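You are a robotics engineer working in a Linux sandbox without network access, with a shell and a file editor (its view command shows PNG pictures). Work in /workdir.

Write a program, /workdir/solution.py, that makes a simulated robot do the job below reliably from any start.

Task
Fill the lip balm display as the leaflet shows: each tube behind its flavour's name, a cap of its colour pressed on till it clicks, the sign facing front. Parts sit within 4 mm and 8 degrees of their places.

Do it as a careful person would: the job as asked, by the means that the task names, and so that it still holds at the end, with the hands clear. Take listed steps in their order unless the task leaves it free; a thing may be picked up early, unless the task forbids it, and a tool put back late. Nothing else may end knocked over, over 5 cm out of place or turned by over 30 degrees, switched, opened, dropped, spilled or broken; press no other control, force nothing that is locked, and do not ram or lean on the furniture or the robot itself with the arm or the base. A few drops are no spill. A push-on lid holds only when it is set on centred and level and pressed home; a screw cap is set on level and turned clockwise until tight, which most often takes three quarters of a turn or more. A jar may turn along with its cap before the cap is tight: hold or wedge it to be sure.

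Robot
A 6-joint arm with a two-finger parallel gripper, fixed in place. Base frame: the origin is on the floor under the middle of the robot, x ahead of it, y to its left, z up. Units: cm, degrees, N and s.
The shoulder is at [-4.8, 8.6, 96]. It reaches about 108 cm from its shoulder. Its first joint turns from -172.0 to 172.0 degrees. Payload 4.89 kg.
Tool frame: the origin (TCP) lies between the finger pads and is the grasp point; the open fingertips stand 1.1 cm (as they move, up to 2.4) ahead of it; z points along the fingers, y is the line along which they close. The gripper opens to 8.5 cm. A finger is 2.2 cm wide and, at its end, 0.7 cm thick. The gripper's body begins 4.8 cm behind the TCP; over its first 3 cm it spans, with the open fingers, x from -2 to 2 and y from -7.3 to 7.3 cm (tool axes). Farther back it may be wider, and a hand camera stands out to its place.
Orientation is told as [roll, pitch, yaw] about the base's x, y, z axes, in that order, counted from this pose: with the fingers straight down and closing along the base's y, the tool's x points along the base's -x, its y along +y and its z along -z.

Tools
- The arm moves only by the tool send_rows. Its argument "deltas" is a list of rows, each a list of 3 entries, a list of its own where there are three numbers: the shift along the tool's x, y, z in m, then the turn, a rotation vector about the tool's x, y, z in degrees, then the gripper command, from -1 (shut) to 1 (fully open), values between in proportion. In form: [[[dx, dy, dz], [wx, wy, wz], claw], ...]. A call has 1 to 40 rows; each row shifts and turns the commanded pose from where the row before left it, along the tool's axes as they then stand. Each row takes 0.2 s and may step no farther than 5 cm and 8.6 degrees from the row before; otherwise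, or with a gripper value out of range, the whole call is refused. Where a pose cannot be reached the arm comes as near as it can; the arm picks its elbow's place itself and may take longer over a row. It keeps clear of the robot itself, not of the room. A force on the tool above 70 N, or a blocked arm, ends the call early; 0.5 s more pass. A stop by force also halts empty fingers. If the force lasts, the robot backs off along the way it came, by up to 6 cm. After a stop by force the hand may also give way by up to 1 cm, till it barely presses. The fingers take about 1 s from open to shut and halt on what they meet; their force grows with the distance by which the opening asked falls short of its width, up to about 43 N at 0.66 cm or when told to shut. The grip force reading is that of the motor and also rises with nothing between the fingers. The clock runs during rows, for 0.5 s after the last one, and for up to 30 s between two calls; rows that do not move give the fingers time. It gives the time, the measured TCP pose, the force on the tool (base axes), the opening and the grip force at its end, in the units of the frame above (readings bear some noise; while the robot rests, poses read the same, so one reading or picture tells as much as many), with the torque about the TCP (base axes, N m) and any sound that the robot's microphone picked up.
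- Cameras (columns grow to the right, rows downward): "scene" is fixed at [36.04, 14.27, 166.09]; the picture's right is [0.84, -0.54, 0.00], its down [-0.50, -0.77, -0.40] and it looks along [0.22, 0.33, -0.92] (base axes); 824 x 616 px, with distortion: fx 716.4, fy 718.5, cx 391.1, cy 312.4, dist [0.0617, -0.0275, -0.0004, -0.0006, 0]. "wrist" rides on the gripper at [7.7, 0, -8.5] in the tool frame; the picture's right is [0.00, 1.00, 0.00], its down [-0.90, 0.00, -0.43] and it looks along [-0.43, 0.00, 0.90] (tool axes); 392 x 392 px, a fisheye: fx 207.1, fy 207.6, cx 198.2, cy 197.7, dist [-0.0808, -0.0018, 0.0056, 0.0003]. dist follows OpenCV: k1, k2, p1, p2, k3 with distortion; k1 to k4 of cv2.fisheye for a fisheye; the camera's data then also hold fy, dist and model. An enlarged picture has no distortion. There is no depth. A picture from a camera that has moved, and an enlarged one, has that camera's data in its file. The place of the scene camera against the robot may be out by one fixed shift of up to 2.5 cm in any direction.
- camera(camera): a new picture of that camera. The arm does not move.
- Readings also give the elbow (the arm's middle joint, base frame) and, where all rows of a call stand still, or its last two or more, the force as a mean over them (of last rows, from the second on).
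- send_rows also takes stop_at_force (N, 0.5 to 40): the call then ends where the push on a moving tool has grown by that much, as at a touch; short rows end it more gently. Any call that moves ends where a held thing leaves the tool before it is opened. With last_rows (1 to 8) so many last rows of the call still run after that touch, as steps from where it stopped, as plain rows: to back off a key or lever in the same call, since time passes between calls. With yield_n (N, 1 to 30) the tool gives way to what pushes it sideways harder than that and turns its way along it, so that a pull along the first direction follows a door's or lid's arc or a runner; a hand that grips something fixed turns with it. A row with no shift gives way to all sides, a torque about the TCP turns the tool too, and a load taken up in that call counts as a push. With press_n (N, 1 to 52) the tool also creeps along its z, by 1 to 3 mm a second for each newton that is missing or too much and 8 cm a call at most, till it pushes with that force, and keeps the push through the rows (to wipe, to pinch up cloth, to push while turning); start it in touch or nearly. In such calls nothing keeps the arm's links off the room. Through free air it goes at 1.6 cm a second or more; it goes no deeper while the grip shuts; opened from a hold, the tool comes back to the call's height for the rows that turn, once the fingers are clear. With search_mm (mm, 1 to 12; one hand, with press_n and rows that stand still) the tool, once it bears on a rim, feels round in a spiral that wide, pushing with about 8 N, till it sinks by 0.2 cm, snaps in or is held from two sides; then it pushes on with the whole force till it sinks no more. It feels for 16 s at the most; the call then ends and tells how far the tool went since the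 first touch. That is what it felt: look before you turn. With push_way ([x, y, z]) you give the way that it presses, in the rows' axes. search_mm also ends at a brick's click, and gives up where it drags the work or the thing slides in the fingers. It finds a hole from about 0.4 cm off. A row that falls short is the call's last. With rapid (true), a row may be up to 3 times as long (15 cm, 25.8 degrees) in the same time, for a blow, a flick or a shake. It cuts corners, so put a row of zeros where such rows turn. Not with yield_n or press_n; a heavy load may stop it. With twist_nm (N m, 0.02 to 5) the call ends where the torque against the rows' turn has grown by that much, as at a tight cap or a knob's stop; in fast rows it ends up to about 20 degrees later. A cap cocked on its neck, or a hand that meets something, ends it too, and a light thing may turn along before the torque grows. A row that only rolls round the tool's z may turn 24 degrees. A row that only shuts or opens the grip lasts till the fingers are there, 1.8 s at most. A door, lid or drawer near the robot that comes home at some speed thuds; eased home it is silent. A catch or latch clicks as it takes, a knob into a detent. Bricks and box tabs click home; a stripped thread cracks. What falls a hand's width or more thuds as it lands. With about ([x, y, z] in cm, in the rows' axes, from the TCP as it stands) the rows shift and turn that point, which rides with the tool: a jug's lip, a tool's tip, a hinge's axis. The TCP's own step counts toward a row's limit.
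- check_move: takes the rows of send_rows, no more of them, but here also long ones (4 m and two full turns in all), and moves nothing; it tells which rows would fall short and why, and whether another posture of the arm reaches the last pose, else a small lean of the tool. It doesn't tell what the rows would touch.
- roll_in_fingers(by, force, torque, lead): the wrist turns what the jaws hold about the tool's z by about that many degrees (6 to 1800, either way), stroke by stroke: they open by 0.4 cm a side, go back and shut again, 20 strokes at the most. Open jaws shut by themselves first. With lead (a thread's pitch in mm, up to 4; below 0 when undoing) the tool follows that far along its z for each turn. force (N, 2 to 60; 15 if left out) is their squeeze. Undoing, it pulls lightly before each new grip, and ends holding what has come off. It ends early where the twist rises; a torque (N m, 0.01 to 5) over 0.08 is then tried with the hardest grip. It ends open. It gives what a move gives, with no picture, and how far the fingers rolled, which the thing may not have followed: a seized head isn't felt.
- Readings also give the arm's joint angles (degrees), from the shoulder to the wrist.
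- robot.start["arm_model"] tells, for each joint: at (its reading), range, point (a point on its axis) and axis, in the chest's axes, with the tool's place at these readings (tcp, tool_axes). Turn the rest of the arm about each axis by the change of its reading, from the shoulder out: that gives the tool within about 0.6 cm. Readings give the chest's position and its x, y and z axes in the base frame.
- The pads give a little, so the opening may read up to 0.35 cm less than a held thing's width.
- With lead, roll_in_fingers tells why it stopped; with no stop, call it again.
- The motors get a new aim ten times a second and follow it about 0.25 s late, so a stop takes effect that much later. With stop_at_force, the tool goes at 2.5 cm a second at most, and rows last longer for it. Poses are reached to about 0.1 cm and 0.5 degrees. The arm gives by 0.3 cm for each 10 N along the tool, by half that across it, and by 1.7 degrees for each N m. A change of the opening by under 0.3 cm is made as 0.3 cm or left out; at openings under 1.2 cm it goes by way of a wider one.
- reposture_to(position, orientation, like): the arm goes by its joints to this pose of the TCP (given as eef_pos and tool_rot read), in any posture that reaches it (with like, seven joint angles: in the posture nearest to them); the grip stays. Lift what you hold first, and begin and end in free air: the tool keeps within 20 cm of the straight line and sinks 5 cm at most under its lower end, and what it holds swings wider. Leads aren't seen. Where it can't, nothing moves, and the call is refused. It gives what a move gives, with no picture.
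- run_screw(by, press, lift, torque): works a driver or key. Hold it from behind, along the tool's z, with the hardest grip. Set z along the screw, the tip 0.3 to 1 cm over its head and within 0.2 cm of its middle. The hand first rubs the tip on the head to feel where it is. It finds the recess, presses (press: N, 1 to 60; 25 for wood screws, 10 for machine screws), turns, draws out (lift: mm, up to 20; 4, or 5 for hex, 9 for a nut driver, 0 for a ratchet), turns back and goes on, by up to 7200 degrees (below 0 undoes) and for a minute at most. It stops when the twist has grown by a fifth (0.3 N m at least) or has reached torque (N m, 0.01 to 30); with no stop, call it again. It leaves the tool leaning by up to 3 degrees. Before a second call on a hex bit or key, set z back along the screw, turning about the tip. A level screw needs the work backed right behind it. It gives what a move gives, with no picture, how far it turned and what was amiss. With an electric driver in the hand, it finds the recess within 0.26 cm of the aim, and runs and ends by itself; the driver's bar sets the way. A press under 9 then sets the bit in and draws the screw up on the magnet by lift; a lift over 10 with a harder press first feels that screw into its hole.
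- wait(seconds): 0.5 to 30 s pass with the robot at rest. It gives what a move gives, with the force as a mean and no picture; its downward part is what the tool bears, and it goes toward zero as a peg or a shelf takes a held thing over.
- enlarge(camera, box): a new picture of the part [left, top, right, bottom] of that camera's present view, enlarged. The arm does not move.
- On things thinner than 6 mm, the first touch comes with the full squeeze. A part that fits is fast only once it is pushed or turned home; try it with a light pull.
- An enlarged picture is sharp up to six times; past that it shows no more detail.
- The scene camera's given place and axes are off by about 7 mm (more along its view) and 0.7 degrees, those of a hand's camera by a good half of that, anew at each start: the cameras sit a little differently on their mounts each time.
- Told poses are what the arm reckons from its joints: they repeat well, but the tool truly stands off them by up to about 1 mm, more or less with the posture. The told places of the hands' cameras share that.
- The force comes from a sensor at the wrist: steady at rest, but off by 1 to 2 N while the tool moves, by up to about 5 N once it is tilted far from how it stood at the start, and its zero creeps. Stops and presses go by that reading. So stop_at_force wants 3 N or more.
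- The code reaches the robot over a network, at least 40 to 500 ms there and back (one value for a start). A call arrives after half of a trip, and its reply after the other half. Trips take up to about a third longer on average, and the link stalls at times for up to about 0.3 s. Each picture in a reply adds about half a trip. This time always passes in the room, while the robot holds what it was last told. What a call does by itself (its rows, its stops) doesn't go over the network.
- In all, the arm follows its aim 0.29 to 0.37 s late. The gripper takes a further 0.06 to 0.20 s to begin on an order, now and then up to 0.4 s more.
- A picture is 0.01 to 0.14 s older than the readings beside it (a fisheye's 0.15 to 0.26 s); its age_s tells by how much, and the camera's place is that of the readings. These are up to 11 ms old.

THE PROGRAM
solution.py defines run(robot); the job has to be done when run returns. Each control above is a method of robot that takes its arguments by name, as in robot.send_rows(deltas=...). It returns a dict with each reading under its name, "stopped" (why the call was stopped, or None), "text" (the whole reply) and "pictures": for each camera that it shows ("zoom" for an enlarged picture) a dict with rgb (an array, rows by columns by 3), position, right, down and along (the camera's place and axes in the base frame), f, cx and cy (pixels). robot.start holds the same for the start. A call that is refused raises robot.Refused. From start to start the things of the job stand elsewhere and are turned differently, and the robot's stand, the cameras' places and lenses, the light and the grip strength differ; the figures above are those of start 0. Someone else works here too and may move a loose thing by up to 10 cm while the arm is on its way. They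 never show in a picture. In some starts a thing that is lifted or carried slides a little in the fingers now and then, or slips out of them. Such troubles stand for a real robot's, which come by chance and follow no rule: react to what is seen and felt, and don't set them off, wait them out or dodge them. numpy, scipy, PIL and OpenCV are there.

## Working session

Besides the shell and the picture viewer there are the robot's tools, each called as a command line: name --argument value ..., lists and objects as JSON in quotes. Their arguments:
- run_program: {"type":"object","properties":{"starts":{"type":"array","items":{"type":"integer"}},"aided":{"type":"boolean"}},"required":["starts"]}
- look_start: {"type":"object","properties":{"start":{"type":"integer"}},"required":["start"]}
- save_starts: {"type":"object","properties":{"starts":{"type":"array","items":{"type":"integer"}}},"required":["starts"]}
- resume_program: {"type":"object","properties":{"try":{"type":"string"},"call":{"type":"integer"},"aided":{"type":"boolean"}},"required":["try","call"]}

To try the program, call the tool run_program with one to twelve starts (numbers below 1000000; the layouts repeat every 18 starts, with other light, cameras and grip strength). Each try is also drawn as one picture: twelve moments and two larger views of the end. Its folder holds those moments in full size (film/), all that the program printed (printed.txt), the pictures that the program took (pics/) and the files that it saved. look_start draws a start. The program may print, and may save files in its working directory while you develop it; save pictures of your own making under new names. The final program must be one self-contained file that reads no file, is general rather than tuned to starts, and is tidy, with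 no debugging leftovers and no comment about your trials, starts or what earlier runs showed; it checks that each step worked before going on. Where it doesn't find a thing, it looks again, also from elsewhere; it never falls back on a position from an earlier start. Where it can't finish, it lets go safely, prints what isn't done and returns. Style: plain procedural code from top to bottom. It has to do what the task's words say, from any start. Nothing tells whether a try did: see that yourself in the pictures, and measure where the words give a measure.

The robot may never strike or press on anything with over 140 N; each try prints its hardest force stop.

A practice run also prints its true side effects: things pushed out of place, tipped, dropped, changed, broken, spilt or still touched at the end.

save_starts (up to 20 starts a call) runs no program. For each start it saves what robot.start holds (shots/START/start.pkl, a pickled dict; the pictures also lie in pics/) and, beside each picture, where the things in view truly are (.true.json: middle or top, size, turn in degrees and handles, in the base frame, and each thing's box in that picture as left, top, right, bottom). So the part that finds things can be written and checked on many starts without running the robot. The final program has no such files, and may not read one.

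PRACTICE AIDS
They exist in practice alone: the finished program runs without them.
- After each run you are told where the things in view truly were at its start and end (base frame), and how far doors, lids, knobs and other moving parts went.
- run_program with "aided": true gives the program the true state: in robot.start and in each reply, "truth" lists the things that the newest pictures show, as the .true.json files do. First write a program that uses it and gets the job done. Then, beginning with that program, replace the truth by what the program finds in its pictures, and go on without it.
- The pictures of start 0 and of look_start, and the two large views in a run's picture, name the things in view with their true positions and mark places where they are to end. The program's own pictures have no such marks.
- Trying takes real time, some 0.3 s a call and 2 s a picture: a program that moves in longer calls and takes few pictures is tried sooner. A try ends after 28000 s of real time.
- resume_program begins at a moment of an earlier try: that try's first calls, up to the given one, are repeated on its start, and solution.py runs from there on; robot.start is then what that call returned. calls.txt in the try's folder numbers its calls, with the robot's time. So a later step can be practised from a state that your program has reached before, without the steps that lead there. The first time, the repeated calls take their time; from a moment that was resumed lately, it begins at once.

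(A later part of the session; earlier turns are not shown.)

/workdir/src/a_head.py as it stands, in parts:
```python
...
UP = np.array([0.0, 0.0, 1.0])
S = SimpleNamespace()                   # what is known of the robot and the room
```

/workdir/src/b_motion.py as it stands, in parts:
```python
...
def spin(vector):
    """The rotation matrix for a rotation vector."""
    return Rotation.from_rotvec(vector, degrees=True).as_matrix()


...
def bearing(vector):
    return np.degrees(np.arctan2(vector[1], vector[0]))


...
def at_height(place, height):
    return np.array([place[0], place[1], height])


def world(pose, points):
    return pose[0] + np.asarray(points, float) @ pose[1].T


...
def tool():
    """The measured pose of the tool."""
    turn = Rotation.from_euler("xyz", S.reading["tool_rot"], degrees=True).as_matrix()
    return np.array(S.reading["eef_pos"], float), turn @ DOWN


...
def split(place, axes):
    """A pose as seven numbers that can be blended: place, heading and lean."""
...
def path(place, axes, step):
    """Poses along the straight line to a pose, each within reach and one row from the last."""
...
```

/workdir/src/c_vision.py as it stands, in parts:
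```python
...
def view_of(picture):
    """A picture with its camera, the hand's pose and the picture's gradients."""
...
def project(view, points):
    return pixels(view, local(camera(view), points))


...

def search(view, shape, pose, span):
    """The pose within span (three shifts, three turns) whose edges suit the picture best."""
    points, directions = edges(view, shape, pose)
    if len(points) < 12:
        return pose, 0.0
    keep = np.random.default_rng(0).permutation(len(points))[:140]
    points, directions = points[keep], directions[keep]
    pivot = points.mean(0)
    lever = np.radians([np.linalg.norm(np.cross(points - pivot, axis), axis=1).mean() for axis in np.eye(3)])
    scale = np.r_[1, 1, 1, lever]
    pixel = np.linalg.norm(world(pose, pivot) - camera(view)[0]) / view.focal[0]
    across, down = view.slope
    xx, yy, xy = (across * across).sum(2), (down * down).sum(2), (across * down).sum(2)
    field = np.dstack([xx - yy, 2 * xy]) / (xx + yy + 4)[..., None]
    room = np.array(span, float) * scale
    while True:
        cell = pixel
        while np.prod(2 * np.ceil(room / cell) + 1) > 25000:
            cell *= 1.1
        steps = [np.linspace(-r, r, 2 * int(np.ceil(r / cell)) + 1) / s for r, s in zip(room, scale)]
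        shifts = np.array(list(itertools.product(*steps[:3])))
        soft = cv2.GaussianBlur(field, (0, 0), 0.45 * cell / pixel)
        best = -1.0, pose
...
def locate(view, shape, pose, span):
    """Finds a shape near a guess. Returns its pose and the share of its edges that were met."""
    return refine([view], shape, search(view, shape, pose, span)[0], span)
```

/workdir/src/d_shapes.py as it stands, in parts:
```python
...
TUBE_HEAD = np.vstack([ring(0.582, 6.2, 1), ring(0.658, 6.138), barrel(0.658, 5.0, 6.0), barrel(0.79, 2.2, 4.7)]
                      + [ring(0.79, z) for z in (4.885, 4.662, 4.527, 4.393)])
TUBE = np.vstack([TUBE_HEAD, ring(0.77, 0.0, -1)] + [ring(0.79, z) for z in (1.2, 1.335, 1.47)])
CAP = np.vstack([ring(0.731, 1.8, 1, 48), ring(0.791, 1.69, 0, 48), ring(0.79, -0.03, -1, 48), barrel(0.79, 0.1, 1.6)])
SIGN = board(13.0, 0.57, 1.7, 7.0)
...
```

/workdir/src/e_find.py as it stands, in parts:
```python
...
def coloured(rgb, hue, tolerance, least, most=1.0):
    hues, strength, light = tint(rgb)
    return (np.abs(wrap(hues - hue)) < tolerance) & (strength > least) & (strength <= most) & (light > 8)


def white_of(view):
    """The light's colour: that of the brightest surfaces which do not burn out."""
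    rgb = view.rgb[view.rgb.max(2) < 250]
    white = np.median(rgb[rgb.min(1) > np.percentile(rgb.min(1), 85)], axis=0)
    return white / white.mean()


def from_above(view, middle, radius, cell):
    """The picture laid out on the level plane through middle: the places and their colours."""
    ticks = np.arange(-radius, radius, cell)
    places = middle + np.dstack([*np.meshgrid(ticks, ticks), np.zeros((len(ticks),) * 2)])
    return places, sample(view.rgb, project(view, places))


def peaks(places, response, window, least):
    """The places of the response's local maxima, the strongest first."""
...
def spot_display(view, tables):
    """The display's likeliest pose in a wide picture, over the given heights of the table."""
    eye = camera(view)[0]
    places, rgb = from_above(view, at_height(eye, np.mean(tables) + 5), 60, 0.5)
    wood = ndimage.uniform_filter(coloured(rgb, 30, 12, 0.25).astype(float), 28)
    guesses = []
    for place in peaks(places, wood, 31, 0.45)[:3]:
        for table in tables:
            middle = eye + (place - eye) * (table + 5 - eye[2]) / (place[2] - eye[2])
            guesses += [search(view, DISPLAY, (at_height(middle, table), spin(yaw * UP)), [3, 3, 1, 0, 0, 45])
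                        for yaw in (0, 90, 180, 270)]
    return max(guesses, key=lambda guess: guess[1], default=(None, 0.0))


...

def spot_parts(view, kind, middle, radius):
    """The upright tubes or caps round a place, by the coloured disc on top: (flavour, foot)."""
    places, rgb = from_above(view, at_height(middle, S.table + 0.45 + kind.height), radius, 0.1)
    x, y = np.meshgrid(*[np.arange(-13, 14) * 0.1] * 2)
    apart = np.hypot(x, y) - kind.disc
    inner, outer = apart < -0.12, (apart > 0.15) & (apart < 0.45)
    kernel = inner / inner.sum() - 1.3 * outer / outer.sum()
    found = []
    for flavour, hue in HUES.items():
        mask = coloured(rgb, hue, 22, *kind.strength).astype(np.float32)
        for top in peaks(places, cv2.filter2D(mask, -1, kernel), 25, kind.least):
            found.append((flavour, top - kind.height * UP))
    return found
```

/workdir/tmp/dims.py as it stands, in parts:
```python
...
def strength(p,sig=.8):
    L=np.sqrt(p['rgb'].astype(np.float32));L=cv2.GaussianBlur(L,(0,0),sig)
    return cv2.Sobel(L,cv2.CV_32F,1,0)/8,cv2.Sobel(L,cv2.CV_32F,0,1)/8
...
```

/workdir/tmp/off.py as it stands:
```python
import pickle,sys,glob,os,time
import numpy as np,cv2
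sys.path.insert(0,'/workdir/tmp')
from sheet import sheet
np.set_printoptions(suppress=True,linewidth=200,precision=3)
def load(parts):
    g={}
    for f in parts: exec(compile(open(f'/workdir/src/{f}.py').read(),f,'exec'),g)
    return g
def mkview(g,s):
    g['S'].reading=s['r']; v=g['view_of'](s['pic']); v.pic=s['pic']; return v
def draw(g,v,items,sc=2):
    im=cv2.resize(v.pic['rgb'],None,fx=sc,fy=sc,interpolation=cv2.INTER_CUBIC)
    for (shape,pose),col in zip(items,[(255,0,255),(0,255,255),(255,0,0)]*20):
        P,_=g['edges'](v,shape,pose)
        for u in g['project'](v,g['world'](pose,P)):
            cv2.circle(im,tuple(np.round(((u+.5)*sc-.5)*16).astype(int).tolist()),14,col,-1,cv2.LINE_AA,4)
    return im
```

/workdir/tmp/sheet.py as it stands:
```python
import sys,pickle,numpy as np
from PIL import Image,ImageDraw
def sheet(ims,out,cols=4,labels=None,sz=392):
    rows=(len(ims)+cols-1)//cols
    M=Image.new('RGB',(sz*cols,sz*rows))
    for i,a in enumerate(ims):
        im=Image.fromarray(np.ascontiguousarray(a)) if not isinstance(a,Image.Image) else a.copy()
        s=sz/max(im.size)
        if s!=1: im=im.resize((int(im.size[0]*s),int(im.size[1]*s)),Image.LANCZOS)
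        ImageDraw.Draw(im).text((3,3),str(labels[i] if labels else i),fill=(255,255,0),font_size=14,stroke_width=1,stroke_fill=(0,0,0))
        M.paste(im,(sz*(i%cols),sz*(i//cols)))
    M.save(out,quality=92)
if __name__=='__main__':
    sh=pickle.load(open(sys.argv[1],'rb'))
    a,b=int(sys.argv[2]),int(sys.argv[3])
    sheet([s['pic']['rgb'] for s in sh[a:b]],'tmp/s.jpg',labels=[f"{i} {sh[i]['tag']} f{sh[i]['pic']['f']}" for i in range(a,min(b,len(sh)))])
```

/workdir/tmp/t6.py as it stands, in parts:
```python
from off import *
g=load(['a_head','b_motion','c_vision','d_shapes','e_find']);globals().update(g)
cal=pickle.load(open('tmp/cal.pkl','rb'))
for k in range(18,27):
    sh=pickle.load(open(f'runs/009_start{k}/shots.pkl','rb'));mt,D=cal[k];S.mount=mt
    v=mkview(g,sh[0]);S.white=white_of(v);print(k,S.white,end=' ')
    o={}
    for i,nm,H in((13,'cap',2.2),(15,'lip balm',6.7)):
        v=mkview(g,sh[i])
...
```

```bash
cd /workdir && cat >> src/d_shapes.py <<'E'

HUES = {"mint": 148, "rose": 338, "honey": 44}      # left to right in the leaflet
WOOD = 31

# tips: how high above its foot the fingertips hold a part. depth: how far it goes in or on.
TUBES = SimpleNamespace(name="tube", shape=TUBE, standing=TUBE_HEAD, height=6.2, tips=3.3, width=1.55, depth=2.0,
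                        disc=0.58, strength={"mint": 0.22, "rose": 0.23, "honey": 0.37})
CAPS = SimpleNamespace(name="cap", shape=CAP, standing=CAP, height=1.8, tips=0.45, width=1.55, depth=1.3,
                       disc=0.79, strength={"mint": 0.48, "rose": 0.47, "honey": 0.75})
SIGNS = SimpleNamespace(name="sign", shape=SIGN, standing=SIGN, height=7.0, tips=4.0, width=0.6, depth=1.6)
E
python3 - <<'E'
s=open('/workdir/src/e_find.py').read()
s=s.replace("coloured(rgb, hue, 22, *kind.strength)","coloured(rgb, hue, 22, 0.6 * kind.strength[flavour], 1.5 * kind.strength[flavour])").replace("25, kind.least)","25, 0.45)").replace("rgb, 30, 12","rgb, WOOD, 12")
open('/workdir/src/e_find.py','w').write(s)
E
cat > tmp/t7.py <<'E'
from off import *
g=load(['a_head','b_motion','c_vision','d_shapes','e_find']);globals().update(g)
cal=pickle.load(open('tmp/cal.pkl','rb'))
for k in range(18,27):
    sh=pickle.load(open(f'runs/009_start{k}/shots.pkl','rb'));mt,D=cal[k];S.mount=mt;S.display=D;S.table=D[0][2]
    v=mkview(g,sh[0]);S.white=white_of(v)
    for kind,nm,ii in((TUBES,'lip balm',(7,8,15)),(CAPS,'cap',(7,9,13))):
        T={tuple(t['centre'][:2]):t['name'] for s in sh for t in s['truth'] or [] if t['name'].endswith(nm)};X=np.array(list(T));N=list(T.values())
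        print(k,kind.name,end=' ')
        for i in ii:
            v=mkview(g,sh[i]);t0=time.time();F=spot_parts(v,kind,D[0],40);o=[];bad=[]
            for fl,p in F:
                q,s=locate(v,kind.standing,(p,np.eye(3)),[.8,.8,0,0,0,0])
                d=np.linalg.norm(X-q[0][:2],axis=1);j=d.argmin()
                ok=d[j]<1.2 and {'green':'mint','pink':'rose','yellow':'honey'}.get(N[j].split()[0],N[j].split()[0])==fl
                (o if ok else bad).append((d[j],s))
            o=np.array(o).reshape(-1,2)
            print('|',len(o),(o[:,0].max().round(2),o[:,1].min().round(2)).__repr__().replace('np.float64','') if len(o) else '','bad',[round(float(b[1]),2) for b in bad],end=' ')
        print()
E
python3 tmp/t7.py
```

```text
18 tube | 2 ((0.14), (0.89)) bad [0.61, 0.0, 0.32, 0.59, 0.77, 0.77, 0.0, 0.0, 0.0, 0.69, 0.57, 0.65, 0.35, 0.4, 0.5, 0.68, 0.49, 0.62, 0.74, 0.63, 0.74, 0.62, 0.36, 0.46, 0.79, 0.71, 0.57, 0.73, 0.46, 0.53, 0.59, 0.53, 0.52, 0.75, 0.48, 0.48, 0.59, 0.59, 0.74, 0.51, 0.62, 0.65, 0.73, 0.55, 0.51, 0.63, 0.53, 0.56, 0.61, 0.56, 0.47, 0.55, 0.37, 0.71, 0.49, 0.4, 0.48, 0.65, 0.42, 0.39, 0.6, 0.69] | 9 ((0.13), (0.75)) bad [0.47, 0.74, 0.65, 0.75, 0.7, 0.66, 0.0, 0.74, 0.67, 0.31, 0.0, 0.39, 0.38, 0.08, 1.0] | 13 ((1.17), (0.47)) bad [0.45] 
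18 cap | 5 ((0.71), (0.66)) bad [0.53, 0.0, 0.82, 0.0, 0.74, 0.82, 0.51, 0.62, 0.52, 0.96, 0.74, 0.65, 0.68, 0.82, 0.79, 1.0, 0.63, 0.82, 1.0, 0.67, 0.82, 0.81, 0.81, 0.69, 0.85, 0.7, 0.62, 0.49, 0.83, 0.55, 0.86, 0.43, 0.58, 0.51, 0.62, 0.55, 0.58, 0.65, 0.34, 0.53, 0.48, 0.58, 0.4, 0.35, 0.53, 0.57, 0.36, 0.54, 0.51] | 5 ((0.11), (0.92)) bad [0.99, 0.82, 0.97, 1.0, 0.43, 0.52, 0.53, 0.58, 0.57, 0.69, 0.55, 0.56, 0.42, 0.81] | 5 ((0.1), (0.66)) bad [0.78, 0.82, 0.89, 0.9, 0.46, 0.46, 0.31, 0.37, 0.52] 
19 tube | 1 ((0.15), (0.83)) bad [0.56, 0.42, 0.56, 0.57, 0.85, 0.48, 0.77, 0.72, 0.72, 0.57, 0.62, 0.5, 0.66, 0.56, 0.56, 0.55, 0.27, 0.48, 0.48, 0.58, 0.47, 0.73, 0.33, 0.67, 0.61, 0.89, 0.59, 0.73, 0.54, 0.0, 0.58, 0.29, 0.63, 0.71, 0.0, 0.61, 0.7, 0.68, 0.41, 0.41, 0.73, 0.52, 0.74, 0.61, 0.46, 0.53, 0.0, 0.74, 0.58, 0.63, 0.78, 0.75, 0.57, 0.63, 0.63, 0.61, 0.6, 0.47, 0.86, 0.54, 0.45, 0.61, 0.31, 0.56] | 8 ((0.26), (0.77)) bad [0.63, 0.46, 0.44, 0.57, 0.79, 0.48, 0.5, 0.45, 0.39, 0.74, 0.46, 0.71, 0.25, 0.69, 0.0, 0.6, 0.33, 0.45, 0.7, 0.55] | 11 ((1.14), (0.47)) bad [0.53, 0.32, 0.3, 0.1] 
19 cap | 5 ((0.68), (0.65)) bad [0.65, 0.69, 0.58, 0.55, 0.75, 0.52, 0.58, 0.63, 0.69, 0.67, 0.72, 0.0, 0.83, 0.69, 0.82, 0.81, 0.63, 0.98, 0.69, 0.68, 0.81, 0.58, 0.82, 0.65, 0.67, 0.56, 0.86, 0.39, 0.84, 0.83, 0.45, 0.51, 0.52, 0.79, 0.52, 0.56, 0.48, 0.41, 0.47, 0.18, 0.51, 0.24, 0.18, 0.51, 0.61, 0.7, 0.62] | 5 ((0.33), (0.7)) bad [0.33, 0.46, 0.32, 0.25, 0.28, 0.36, 0.33, 0.18, 0.33, 0.4, 0.93, 0.98, 0.97, 0.92, 0.83, 0.81, 0.66, 0.49, 0.34, 0.81, 0.6, 0.57, 0.5, 0.81, 0.39, 0.23, 0.48, 0.47, 0.35, 0.54, 0.33, 0.43, 0.43, 0.61, 0.5, 0.82, 0.42, 0.52, 0.43] | 5 ((0.12), (0.52)) bad [0.8, 0.57, 0.82, 0.9, 0.92, 0.53, 0.42] 
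20 tube | 3 ((0.28), (0.9)) bad [0.71, 0.93, 0.51, 0.77, 0.56, 0.64, 0.65, 0.74, 0.55, 0.71, 0.57, 0.8, 0.56, 0.47, 0.6, 0.55, 0.84, 0.63, 0.65, 0.75, 0.62, 0.93, 0.34, 0.97, 0.57, 0.58, 0.62, 0.59, 0.78, 0.5, 0.56, 0.76, 0.62, 0.62, 0.59, 0.58, 0.6, 0.41, 0.43, 0.63, 0.59, 0.48, 0.71, 0.57, 0.69, 0.61, 0.65, 0.7, 0.77, 0.0, 0.65, 0.56, 0.0, 0.43, 0.64, 0.0, 0.55, 0.77, 0.55, 0.91, 0.55, 0.74, 0.63, 0.46, 0.59, 0.31, 0.79, 0.62] | 8 ((0.22), (0.79)) bad [0.4, 0.44, 0.68, 0.42, 0.75, 0.45, 0.32, 0.81, 0.69, 0.32, 0.73, 0.37, 0.72, 0.62, 0.37, 0.63, 0.63, 0.68] | 13 ((1.11), (0.52)) bad [0.38, 0.4, 0.29, 0.35, 0.1, 0.23] 
20 cap | 5 ((0.82), (0.67)) bad [0.67, 0.5, 0.55, 0.62, 0.75, 0.51, 0.66, 0.88, 0.77, 0.79, 0.58, 0.94, 0.7, 0.64, 0.86, 0.67, 0.74, 0.99, 1.0, 0.85, 0.94, 0.84, 0.76, 0.68, 0.75, 0.68, 0.81, 0.82, 0.49, 0.85, 0.58, 0.62, 0.81, 0.71, 0.81, 0.46, 0.67, 0.46, 0.81, 0.38, 0.82, 0.47, 0.38, 0.47, 0.29, 0.5, 0.55, 0.49, 0.51, 0.66, 0.55, 0.46] | 5 ((0.2), (0.89)) bad [0.97, 0.97, 0.99, 0.94, 0.84, 0.81, 0.75, 0.43, 0.6, 0.0, 0.84, 0.59, 0.42, 0.6, 0.52, 0.72, 0.58, 0.35, 0.49, 0.48, 0.55, 0.54, 0.33] | 5 ((0.21), (0.63)) bad [0.84, 0.89, 0.8, 0.89, 0.49, 0.33, 0.43, 0.19] 
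21 tube | 3 ((0.15), (0.72)) bad [0.48, 0.5, 0.79, 0.41, 0.78, 0.48, 0.49, 0.54, 0.55, 0.36, 0.43, 0.66, 0.41, 0.35, 0.51, 0.49, 0.44, 0.56, 0.67, 0.55, 0.71, 0.44, 0.59, 0.59, 0.74, 0.42, 0.74, 0.68, 0.7, 0.48, 0.71, 0.63, 0.5, 0.57, 0.63, 0.55, 0.89, 0.6, 0.59, 0.79, 0.81, 0.75, 0.68, 0.64, 0.45, 0.79, 0.52, 0.59, 0.51, 0.51, 0.49, 0.47, 0.57, 0.89, 0.41, 0.67, 0.56, 0.77, 0.57, 0.35, 0.41, 0.38] | 11 ((1.09), (0.66)) bad [0.56, 0.46, 0.46, 0.38, 0.37, 0.32, 0.26, 0.47] | 13 ((1.04), (0.45)) bad [0.47, 0.27, 0.09, 0.23] 
21 cap | 5 ((0.97), (0.67)) bad [0.58, 0.27, 0.72, 0.72, 0.45, 0.46, 0.53, 0.6, 0.71, 0.71, 0.69, 0.78, 0.61, 0.84, 0.68, 0.93, 0.73, 0.61, 0.75, 0.62, 0.6, 0.82, 0.66, 0.64, 0.48, 0.72, 0.56, 0.55, 0.44, 0.77, 0.7, 0.78, 0.44, 0.77, 0.64, 0.42, 0.49, 0.45, 0.75, 0.67, 0.82, 0.82, 0.39, 0.55, 0.81] | 4 ((0.21), (0.87)) bad [0.37, 0.93, 0.92, 0.91, 0.92, 0.89, 0.69, 0.64, 0.82, 0.58, 0.56, 0.14, 0.81, 0.43, 0.0, 0.69, 0.53, 0.43, 0.55, 0.28, 0.6, 0.39] | 5 ((0.18), (0.73)) bad [0.81, 0.8, 0.83, 0.94, 0.41] 
22 tube | 0  bad [0.45, 0.64, 0.58, 0.51, 0.77, 0.73, 0.72, 0.67, 0.78, 0.58, 0.57, 0.62, 0.54, 0.71, 0.36, 0.35, 0.77, 0.81, 0.71, 0.67, 0.62, 0.59, 0.69, 0.35, 0.91, 0.54, 0.44, 0.76, 0.71, 0.74, 0.48, 0.55, 0.77, 0.3, 0.62, 0.59, 0.52, 0.51, 0.47, 0.71, 0.58, 0.56, 0.8, 0.81, 0.65, 0.59, 0.79, 0.54, 0.7, 0.53, 0.61, 0.55, 0.5, 0.59, 0.78, 0.5, 0.66, 0.66, 0.52] | 9 ((0.12), (0.75)) bad [0.37, 0.49, 0.57, 0.27, 0.35, 0.5, 0.22] | 10 ((1.16), (0.55)) bad [0.47, 0.49, 0.45, 0.32, 0.31, 0.19, 0.09] 
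22 cap | 5 ((0.8), (0.62)) bad [0.79, 0.68, 0.45, 0.75, 0.54, 0.62, 0.64, 0.41, 0.75, 0.44, 0.83, 0.67, 0.63, 0.75, 0.69, 0.81, 0.82, 0.81, 0.89, 0.83, 0.82, 0.81, 0.82, 0.82, 0.67, 1.0, 0.84, 0.62, 0.71, 0.67, 0.78, 0.43, 0.72, 0.62, 0.59, 0.61, 0.49, 0.5, 0.53, 0.54, 0.89, 0.49, 0.6, 0.12, 0.3, 0.4, 0.58, 0.49, 0.56, 0.49, 0.33, 0.6, 0.44, 0.26, 0.49] | 5 ((0.42), (0.67)) bad [0.95, 0.99, 0.96, 0.95, 0.83, 0.88, 0.81, 0.55, 0.58, 0.12, 0.74, 0.63, 0.51, 0.13, 0.38, 0.4, 0.31, 0.69, 0.49, 0.35, 0.47, 0.73] | 5 ((0.1), (0.57)) bad [0.82, 0.84, 0.85, 0.97] 
23 tube | 3 ((0.22), (0.95)) bad [0.56, 0.45, 0.0, 0.8, 0.54, 0.6, 0.57, 0.51, 0.56, 0.65, 0.53, 0.64, 0.79, 0.56, 0.82, 0.63, 0.47, 0.67, 0.0, 0.74, 0.52, 0.59, 0.49, 0.55, 0.66, 0.63, 0.59, 0.58, 0.68, 0.65, 0.81, 0.69, 0.0, 0.54, 0.54, 0.78, 0.73, 0.66, 0.64, 0.86, 0.61, 0.57, 0.67, 0.65, 0.67, 0.57, 0.57, 0.59, 0.37, 0.68] | 6 ((0.14), (0.76)) bad [0.51, 0.65, 0.7, 0.29, 0.37] | 12 ((1.09), (0.51)) bad [0.44, 0.54, 0.41, 0.28, 0.29, 0.17, 0.18] 
23 cap | 5 ((0.71), (0.66)) bad [0.7, 0.56, 0.68, 0.68, 0.59, 0.48, 0.75, 0.45, 0.0, 0.68, 0.65, 0.73, 0.65, 1.0, 1.0, 0.82, 0.96, 0.82, 0.86, 0.81, 0.89, 0.81, 0.85, 0.82, 0.73, 0.68, 0.7, 0.68, 0.65, 1.0, 0.43, 0.56, 0.45, 0.36, 0.48, 0.48, 0.37, 0.73, 0.55, 0.45, 0.64, 0.38, 0.16, 0.42, 0.75, 0.7, 0.0, 0.58, 0.49, 0.61, 0.59, 0.83] | 5 ((0.18), (0.93)) bad [0.95, 0.99, 0.84, 1.0, 0.81, 0.82, 0.95, 0.72, 0.54, 0.73, 0.69, 0.28, 0.42, 0.44, 0.31, 0.45, 0.61, 0.42, 0.0, 0.45, 0.43, 0.57, 0.52, 0.61, 0.51] | 5 ((0.17), (0.6)) bad [0.82, 0.8, 0.89, 0.86, 0.59, 0.48, 0.36, 0.45, 0.23] 
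24 tube | 0  bad [0.42, 1.0, 0.58, 0.53, 0.55, 0.75, 0.0, 0.77, 0.27, 0.59, 0.73, 0.73, 0.77, 0.0, 0.67, 0.54, 0.47, 0.52, 0.59, 0.33, 0.6, 0.61, 0.45, 0.35, 0.49, 0.91, 0.59, 0.73, 0.56, 0.71, 0.75, 0.46, 0.44, 0.79, 0.52, 0.33, 0.51, 0.42, 0.71, 0.51, 0.63, 0.65, 0.78, 0.46, 0.41, 0.55, 0.64, 0.63, 0.39, 0.55, 0.47, 0.56, 0.54, 0.49, 0.71, 0.25, 0.3, 0.57, 0.55, 0.47, 0.49, 0.67, 0.63, 0.61, 0.63, 0.93, 0.56] | 9 ((0.24), (0.71)) bad [0.53, 0.4, 0.57, 0.3, 0.26, 0.17, 0.25] | 14 ((1.15), (0.39)) bad [0.19, 0.2, 0.33] 
24 cap | 5 ((0.92), (0.68)) bad [0.44, 0.55, 0.75, 0.53, 0.55, 0.77, 0.68, 0.45, 0.6, 0.66, 0.88, 0.76, 0.67, 0.83, 0.83, 0.98, 0.8, 0.99, 0.84, 0.69, 0.81, 0.38, 0.76, 0.65, 0.53, 0.56, 0.62, 0.82, 0.47, 0.82, 0.48, 0.47, 0.59, 0.48, 0.53, 0.54, 0.81, 0.58, 0.42, 0.35, 0.59, 0.39, 0.51, 0.29] | 5 ((0.9), (0.65)) bad [0.94, 0.91, 0.99, 0.97, 0.65, 0.54, 0.26, 0.62, 0.51, 0.58, 0.32, 0.58, 0.21, 0.56, 0.75, 0.84, 0.27, 0.47, 0.14, 0.0, 0.54] | 5 ((0.19), (0.52)) bad [0.82, 0.85, 0.87, 0.92, 0.33, 0.28, 0.28, 0.5] 
25 tube | 4 ((0.1), (0.73)) bad [0.41, 0.57, 0.72, 0.51, 0.53, 0.48, 0.48, 0.73, 0.74, 0.0, 0.54, 0.66, 0.57, 0.44, 0.43, 0.37, 0.81, 0.61, 0.65, 0.55, 0.7, 0.47, 0.6, 0.94, 0.6, 0.47, 0.48, 0.49, 0.35, 0.69, 0.0, 0.69, 0.71, 0.3, 0.41, 0.61, 0.28, 0.39, 0.64, 0.3, 0.41, 0.41, 0.47, 0.65, 0.54, 0.72, 0.61, 0.39, 0.53, 0.92, 0.41, 0.62, 0.67, 0.43, 0.68, 0.53, 0.67] | 9 ((0.15), (0.74)) bad [0.35, 0.55, 0.54, 0.32, 0.61, 0.58, 0.31, 0.7, 0.29, 0.73, 0.46, 0.55, 0.29, 0.4] | 13 ((1.15), (0.4)) bad [] 
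25 cap | 5 ((0.8), (0.67)) bad [0.34, 0.36, 0.56, 0.68, 0.68, 0.8, 0.7, 0.94, 0.38, 0.69, 0.8, 0.69, 0.59, 0.54, 0.8, 0.69, 0.56, 0.7, 0.82, 0.18, 0.59, 0.41, 0.84, 0.22, 0.82, 0.54, 0.5, 0.48, 0.56, 0.48, 0.58, 0.4, 0.49, 0.17, 0.54, 0.87, 0.62, 0.57, 0.41, 0.47, 0.48] | 5 ((0.11), (0.82)) bad [0.93, 0.9, 1.0, 0.94, 0.81, 0.58, 0.53, 0.45, 0.58, 0.83, 0.55, 0.13, 0.37, 0.53, 0.45, 0.0, 0.4, 0.81, 0.46, 0.35, 0.58, 0.43, 0.0, 0.4, 0.32] | 5 ((0.16), (0.65)) bad [0.83, 0.82, 0.92, 0.95, 0.33, 0.38, 0.26, 0.37, 0.45] 
26 tube | 0  bad [0.39, 0.64, 0.51, 0.57, 0.77, 0.53, 0.73, 0.36, 0.41, 0.73, 0.41, 0.69, 0.59, 0.47, 0.59, 0.53, 0.36, 0.78, 0.59, 0.79, 0.68, 0.33, 0.51, 0.0, 0.41, 0.0, 0.67, 0.67, 0.58, 0.51, 0.0, 0.54, 0.68, 0.58, 0.88, 0.0, 0.66, 0.55] | 4 ((0.3), (0.94)) bad [0.77, 0.46, 0.71, 0.73, 0.59, 0.31, 0.41, 0.71] | 12 ((0.8), (0.51)) bad [0.49, 0.47, 0.31, 0.32] 
26 cap | 5 ((1.0), (0.67)) bad [0.74, 0.5, 0.79, 0.59, 0.65, 0.97, 0.7, 0.81, 0.66, 0.85, 0.82, 0.82, 0.63, 0.82, 1.0, 0.84, 0.81, 0.81, 0.87, 1.0, 1.0, 0.98, 0.65, 0.64, 0.73, 0.51, 0.41, 0.44, 0.56, 0.84, 0.48, 0.43, 0.61, 0.77, 0.52, 0.46, 0.0, 0.54, 0.52, 0.65, 0.36, 0.41, 0.57, 0.48, 0.57, 0.52, 0.53] | 5 ((0.29), (0.93)) bad [0.37, 0.98, 0.9, 1.0, 0.83, 0.84, 0.81, 1.0, 0.62, 0.67, 0.0, 0.6, 0.65, 1.0, 0.62, 0.45, 0.51, 0.0, 0.0, 0.56, 0.48] | 5 ((0.23), (0.67)) bad [0.77, 0.93, 0.84, 0.94, 0.36, 0.28, 0.46, 0.43, 0.26, 0.28, 0.36] 
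```

```bash
cd /workdir && python3 - <<'E'
s=open('/workdir/src/e_find.py').read()
i=s.index('def spot_parts')
s=s[:i]+'''def spot_parts(view, kind, middle, radius):
    """The upright tubes or caps round a place, by the coloured disc on top: (flavour, foot)."""
    places, rgb = from_above(view, at_height(middle, S.table + 0.45 + kind.height), radius, 0.08)
    x, y = np.meshgrid(*[np.arange(-13, 14) * 0.08] * 2)
    apart = np.hypot(x, y) - kind.disc
    rim, disc = np.exp(-(apart / 0.06) ** 2), (apart < -0.17) * 1.0
    rim, disc, twice = rim / rim.sum(), disc / disc.sum(), 2 * np.arctan2(y, x)
    light = np.log(rgb + 8)
    field = edge_field(cv2.Sobel(light, -1, 1, 0) * 10, cv2.Sobel(light, -1, 0, 1) * 10)
    roundness = cv2.filter2D(field[..., 0], -1, rim * np.cos(twice)) + cv2.filter2D(field[..., 1], -1, rim * np.sin(twice))
    uneven = cv2.filter2D(light * light, -1, disc) - cv2.filter2D(light, -1, disc) ** 2
    inside = cv2.filter2D(rgb, -1, disc)
    found = []
    for flavour, hue in HUES.items():
        fits = coloured(inside, hue, 18, 0.55 * kind.strength[flavour], 1.4 * kind.strength[flavour])
        R = roundness * fits
        for top in peaks(places, R, 25, 0.25):
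            at = np.unravel_index(np.linalg.norm(places - top, axis=2).argmin(), R.shape)
            found.append((flavour, top - kind.height * UP, R[at], np.sqrt(max(uneven[at].mean(), 0))))
    return found

'''
open('/workdir/src/e_find.py','w').write(s)
s=open('/workdir/src/c_vision.py').read()
s=s.replace('''    across, down = view.slope
    xx, yy, xy = (across * across).sum(2), (down * down).sum(2), (across * down).sum(2)
    field = np.dstack([xx - yy, 2 * xy]) / (xx + yy + 4)[..., None]
''','''    field = edge_field(*view.slope)
''').replace('''def search(''','''def edge_field(across, down):
    """The doubled angle of a colour gradient as a vector, of length 1 on a clear edge."""
    xx, yy, xy = (across * across).sum(2), (down * down).sum(2), (across * down).sum(2)
    return np.dstack([xx - yy, 2 * xy]) / (xx + yy + 4)[..., None]


def search(''')
open('/workdir/src/c_vision.py','w').write(s)
E
cat > tmp/t7.py <<'E'
from off import *
g=load(['a_head','b_motion','c_vision','d_shapes','e_find']);globals().update(g)
cal=pickle.load(open('tmp/cal.pkl','rb'));A={}
for k in range(18,27):
    sh=pickle.load(open(f'runs/009_start{k}/shots.pkl','rb'));mt,D=cal[k];S.mount=mt;S.display=D;S.table=D[0][2]
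    v=mkview(g,sh[0]);S.white=white_of(v)
    for kind,nm,ii,pitch in((TUBES,'mint lip balm',(7,8,15),4.6),(CAPS,'green cap',(7,9,13),4.1)):
        T=list({tuple(t['centre'][:2]):t for s in sh for t in s['truth'] or [] if t['name']==nm}.values())
        c=np.mean([t['centre'] for t in T],0)
        if kind is TUBES:
            far=max(T,key=lambda t:np.linalg.norm(t['centre']-c));yaw=bearing(far['centre']-c)+45
        else: yaw=T[0]['yaw']
        X=world((c,spin(yaw*UP)),[[a*pitch,b*pitch,0] for a in(-1,0,1) for b in(-1,0,1)])[:,:2]
        for n,i in enumerate(ii):
            v=mkview(g,sh[i]);F=spot_parts(v,kind,D[0],38)
            for fl,p,r,u in F: A.setdefault((kind.name,n),[]).append((np.linalg.norm(X-p[:2],axis=1).min(),r,u))
for key,a in A.items():
    a=np.array(a);ok=a[:,0]<.6;P=lambda x,q:np.percentile(x,q).round(2) if len(x) else ''
    print(key,'true',ok.sum(),'err',P(a[ok,0],100),'R',P(a[ok,1],[0,5,25,50]),'u',P(a[ok,2],[50,95,100]),'| false',(~ok).sum(),'R',P(a[~ok,1],[50,90,100]),'u',P(a[~ok,2],[0,10,50]),'pass',[(int((ok&(a[:,1]>r)&(a[:,2]<.07)).sum()),int((~ok&(a[:,1]>r)&(a[:,2]<.07)).sum())) for r in(.3,.35,.4,.45)])
E
python3 tmp/t7.py
```

```text
('tube', 0) true 36 err 0.3 R [0.34 0.53 0.71 0.79] u [0.03 0.03 0.04] | false 857 R [0.37 0.69 0.93] u [0.01 0.02 0.04] pass [(36, 392), (35, 278), (35, 207), (35, 160)]
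('tube', 1) true 76 err 0.46 R [0.3  0.47 0.67 0.81] u [0.02 0.03 0.03] | false 233 R [0.36 0.74 0.9 ] u [0.   0.01 0.04] pass [(76, 91), (75, 41), (74, 17), (74, 8)]
('tube', 2) true 81 err 0.32 R [0.7  0.83 0.88 0.9 ] u [0.02 0.03 0.04] | false 80 R [0.42 0.58 0.65] u [0.01 0.03 0.13] pass [(81, 21), (81, 11), (81, 8), (81, 3)]
('cap', 0) true 54 err 0.59 R [0.54 0.57 0.7  0.73] u [0.09 0.15 0.17] | false 497 R [0.43 0.97 0.99] u [0.01 0.02 0.07] pass [(18, 159), (18, 99), (18, 71), (18, 43)]
('cap', 1) true 77 err 0.54 R [0.66 0.69 0.73 0.76] u [0.04 0.1  0.11] | false 320 R [0.34 0.77 0.99] u [0.01 0.02 0.05] pass [(57, 120), (57, 71), (57, 35), (57, 15)]
('cap', 2) true 81 err 0.31 R [0.8  0.82 0.86 0.9 ] u [0.02 0.05 0.06] | false 62 R [0.35 0.44 0.98] u [0.02 0.03 0.05] pass [(81, 34), (81, 17), (81, 9), (81, 1)]
```

```bash
cd /workdir && python3 - <<'E'
import pickle,sys,numpy as np
sys.path.insert(0,'tmp')
from off import *
g=load(['a_head','b_motion','c_vision']);globals().update(g)
from PIL import Image
HAND=np.array([(x*a,y*b,z) for a,b,z in((1.1,4.95,1.1),(1.1,5.8,0),(2,7.3,-4.8),(2,7.3,-7.8)) for x in(-1,1) for y in(-1,1)]+[(7.7+x*2.5,y*2.5,-8.5+z*2.5) for x in(-1,1) for y in(-1,1) for z in(-1,1)]+[(0,0,0),(7.7,0,-8.5)])
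ims=[]
for k in(7,9,12,13,16):
    s=pickle.load(open(f'shots/{k}/start.pkl','rb'));S.reading=s;p=s['pictures']['scene'];S.mount=np.zeros(6)
    v=view_of(p);U=project(v,world(tool(),HAND));c=U.mean(0).astype(int);h=110
    im=np.array(Image.fromarray(p['rgb']).crop((c[0]-h,c[1]-h,c[0]+h,c[1]+h)).resize((660,660),Image.LANCZOS));im=(255*(im/255.)**.55).astype(np.uint8)
    for u in U: cv2.circle(im,tuple(((u-c+h)*3).astype(int).tolist()),3,(255,0,255),-1)
    ims.append(im)
s8=pickle.load(open('runs/008_start7/shots.pkl','rb'));ims.append((255*(s8[-1]['pic']['rgb']/255.)**.55).astype(np.uint8))
sheet(ims,'tmp/s.jpg',cols=3,sz=520)
E
```

```text
(no output)
```

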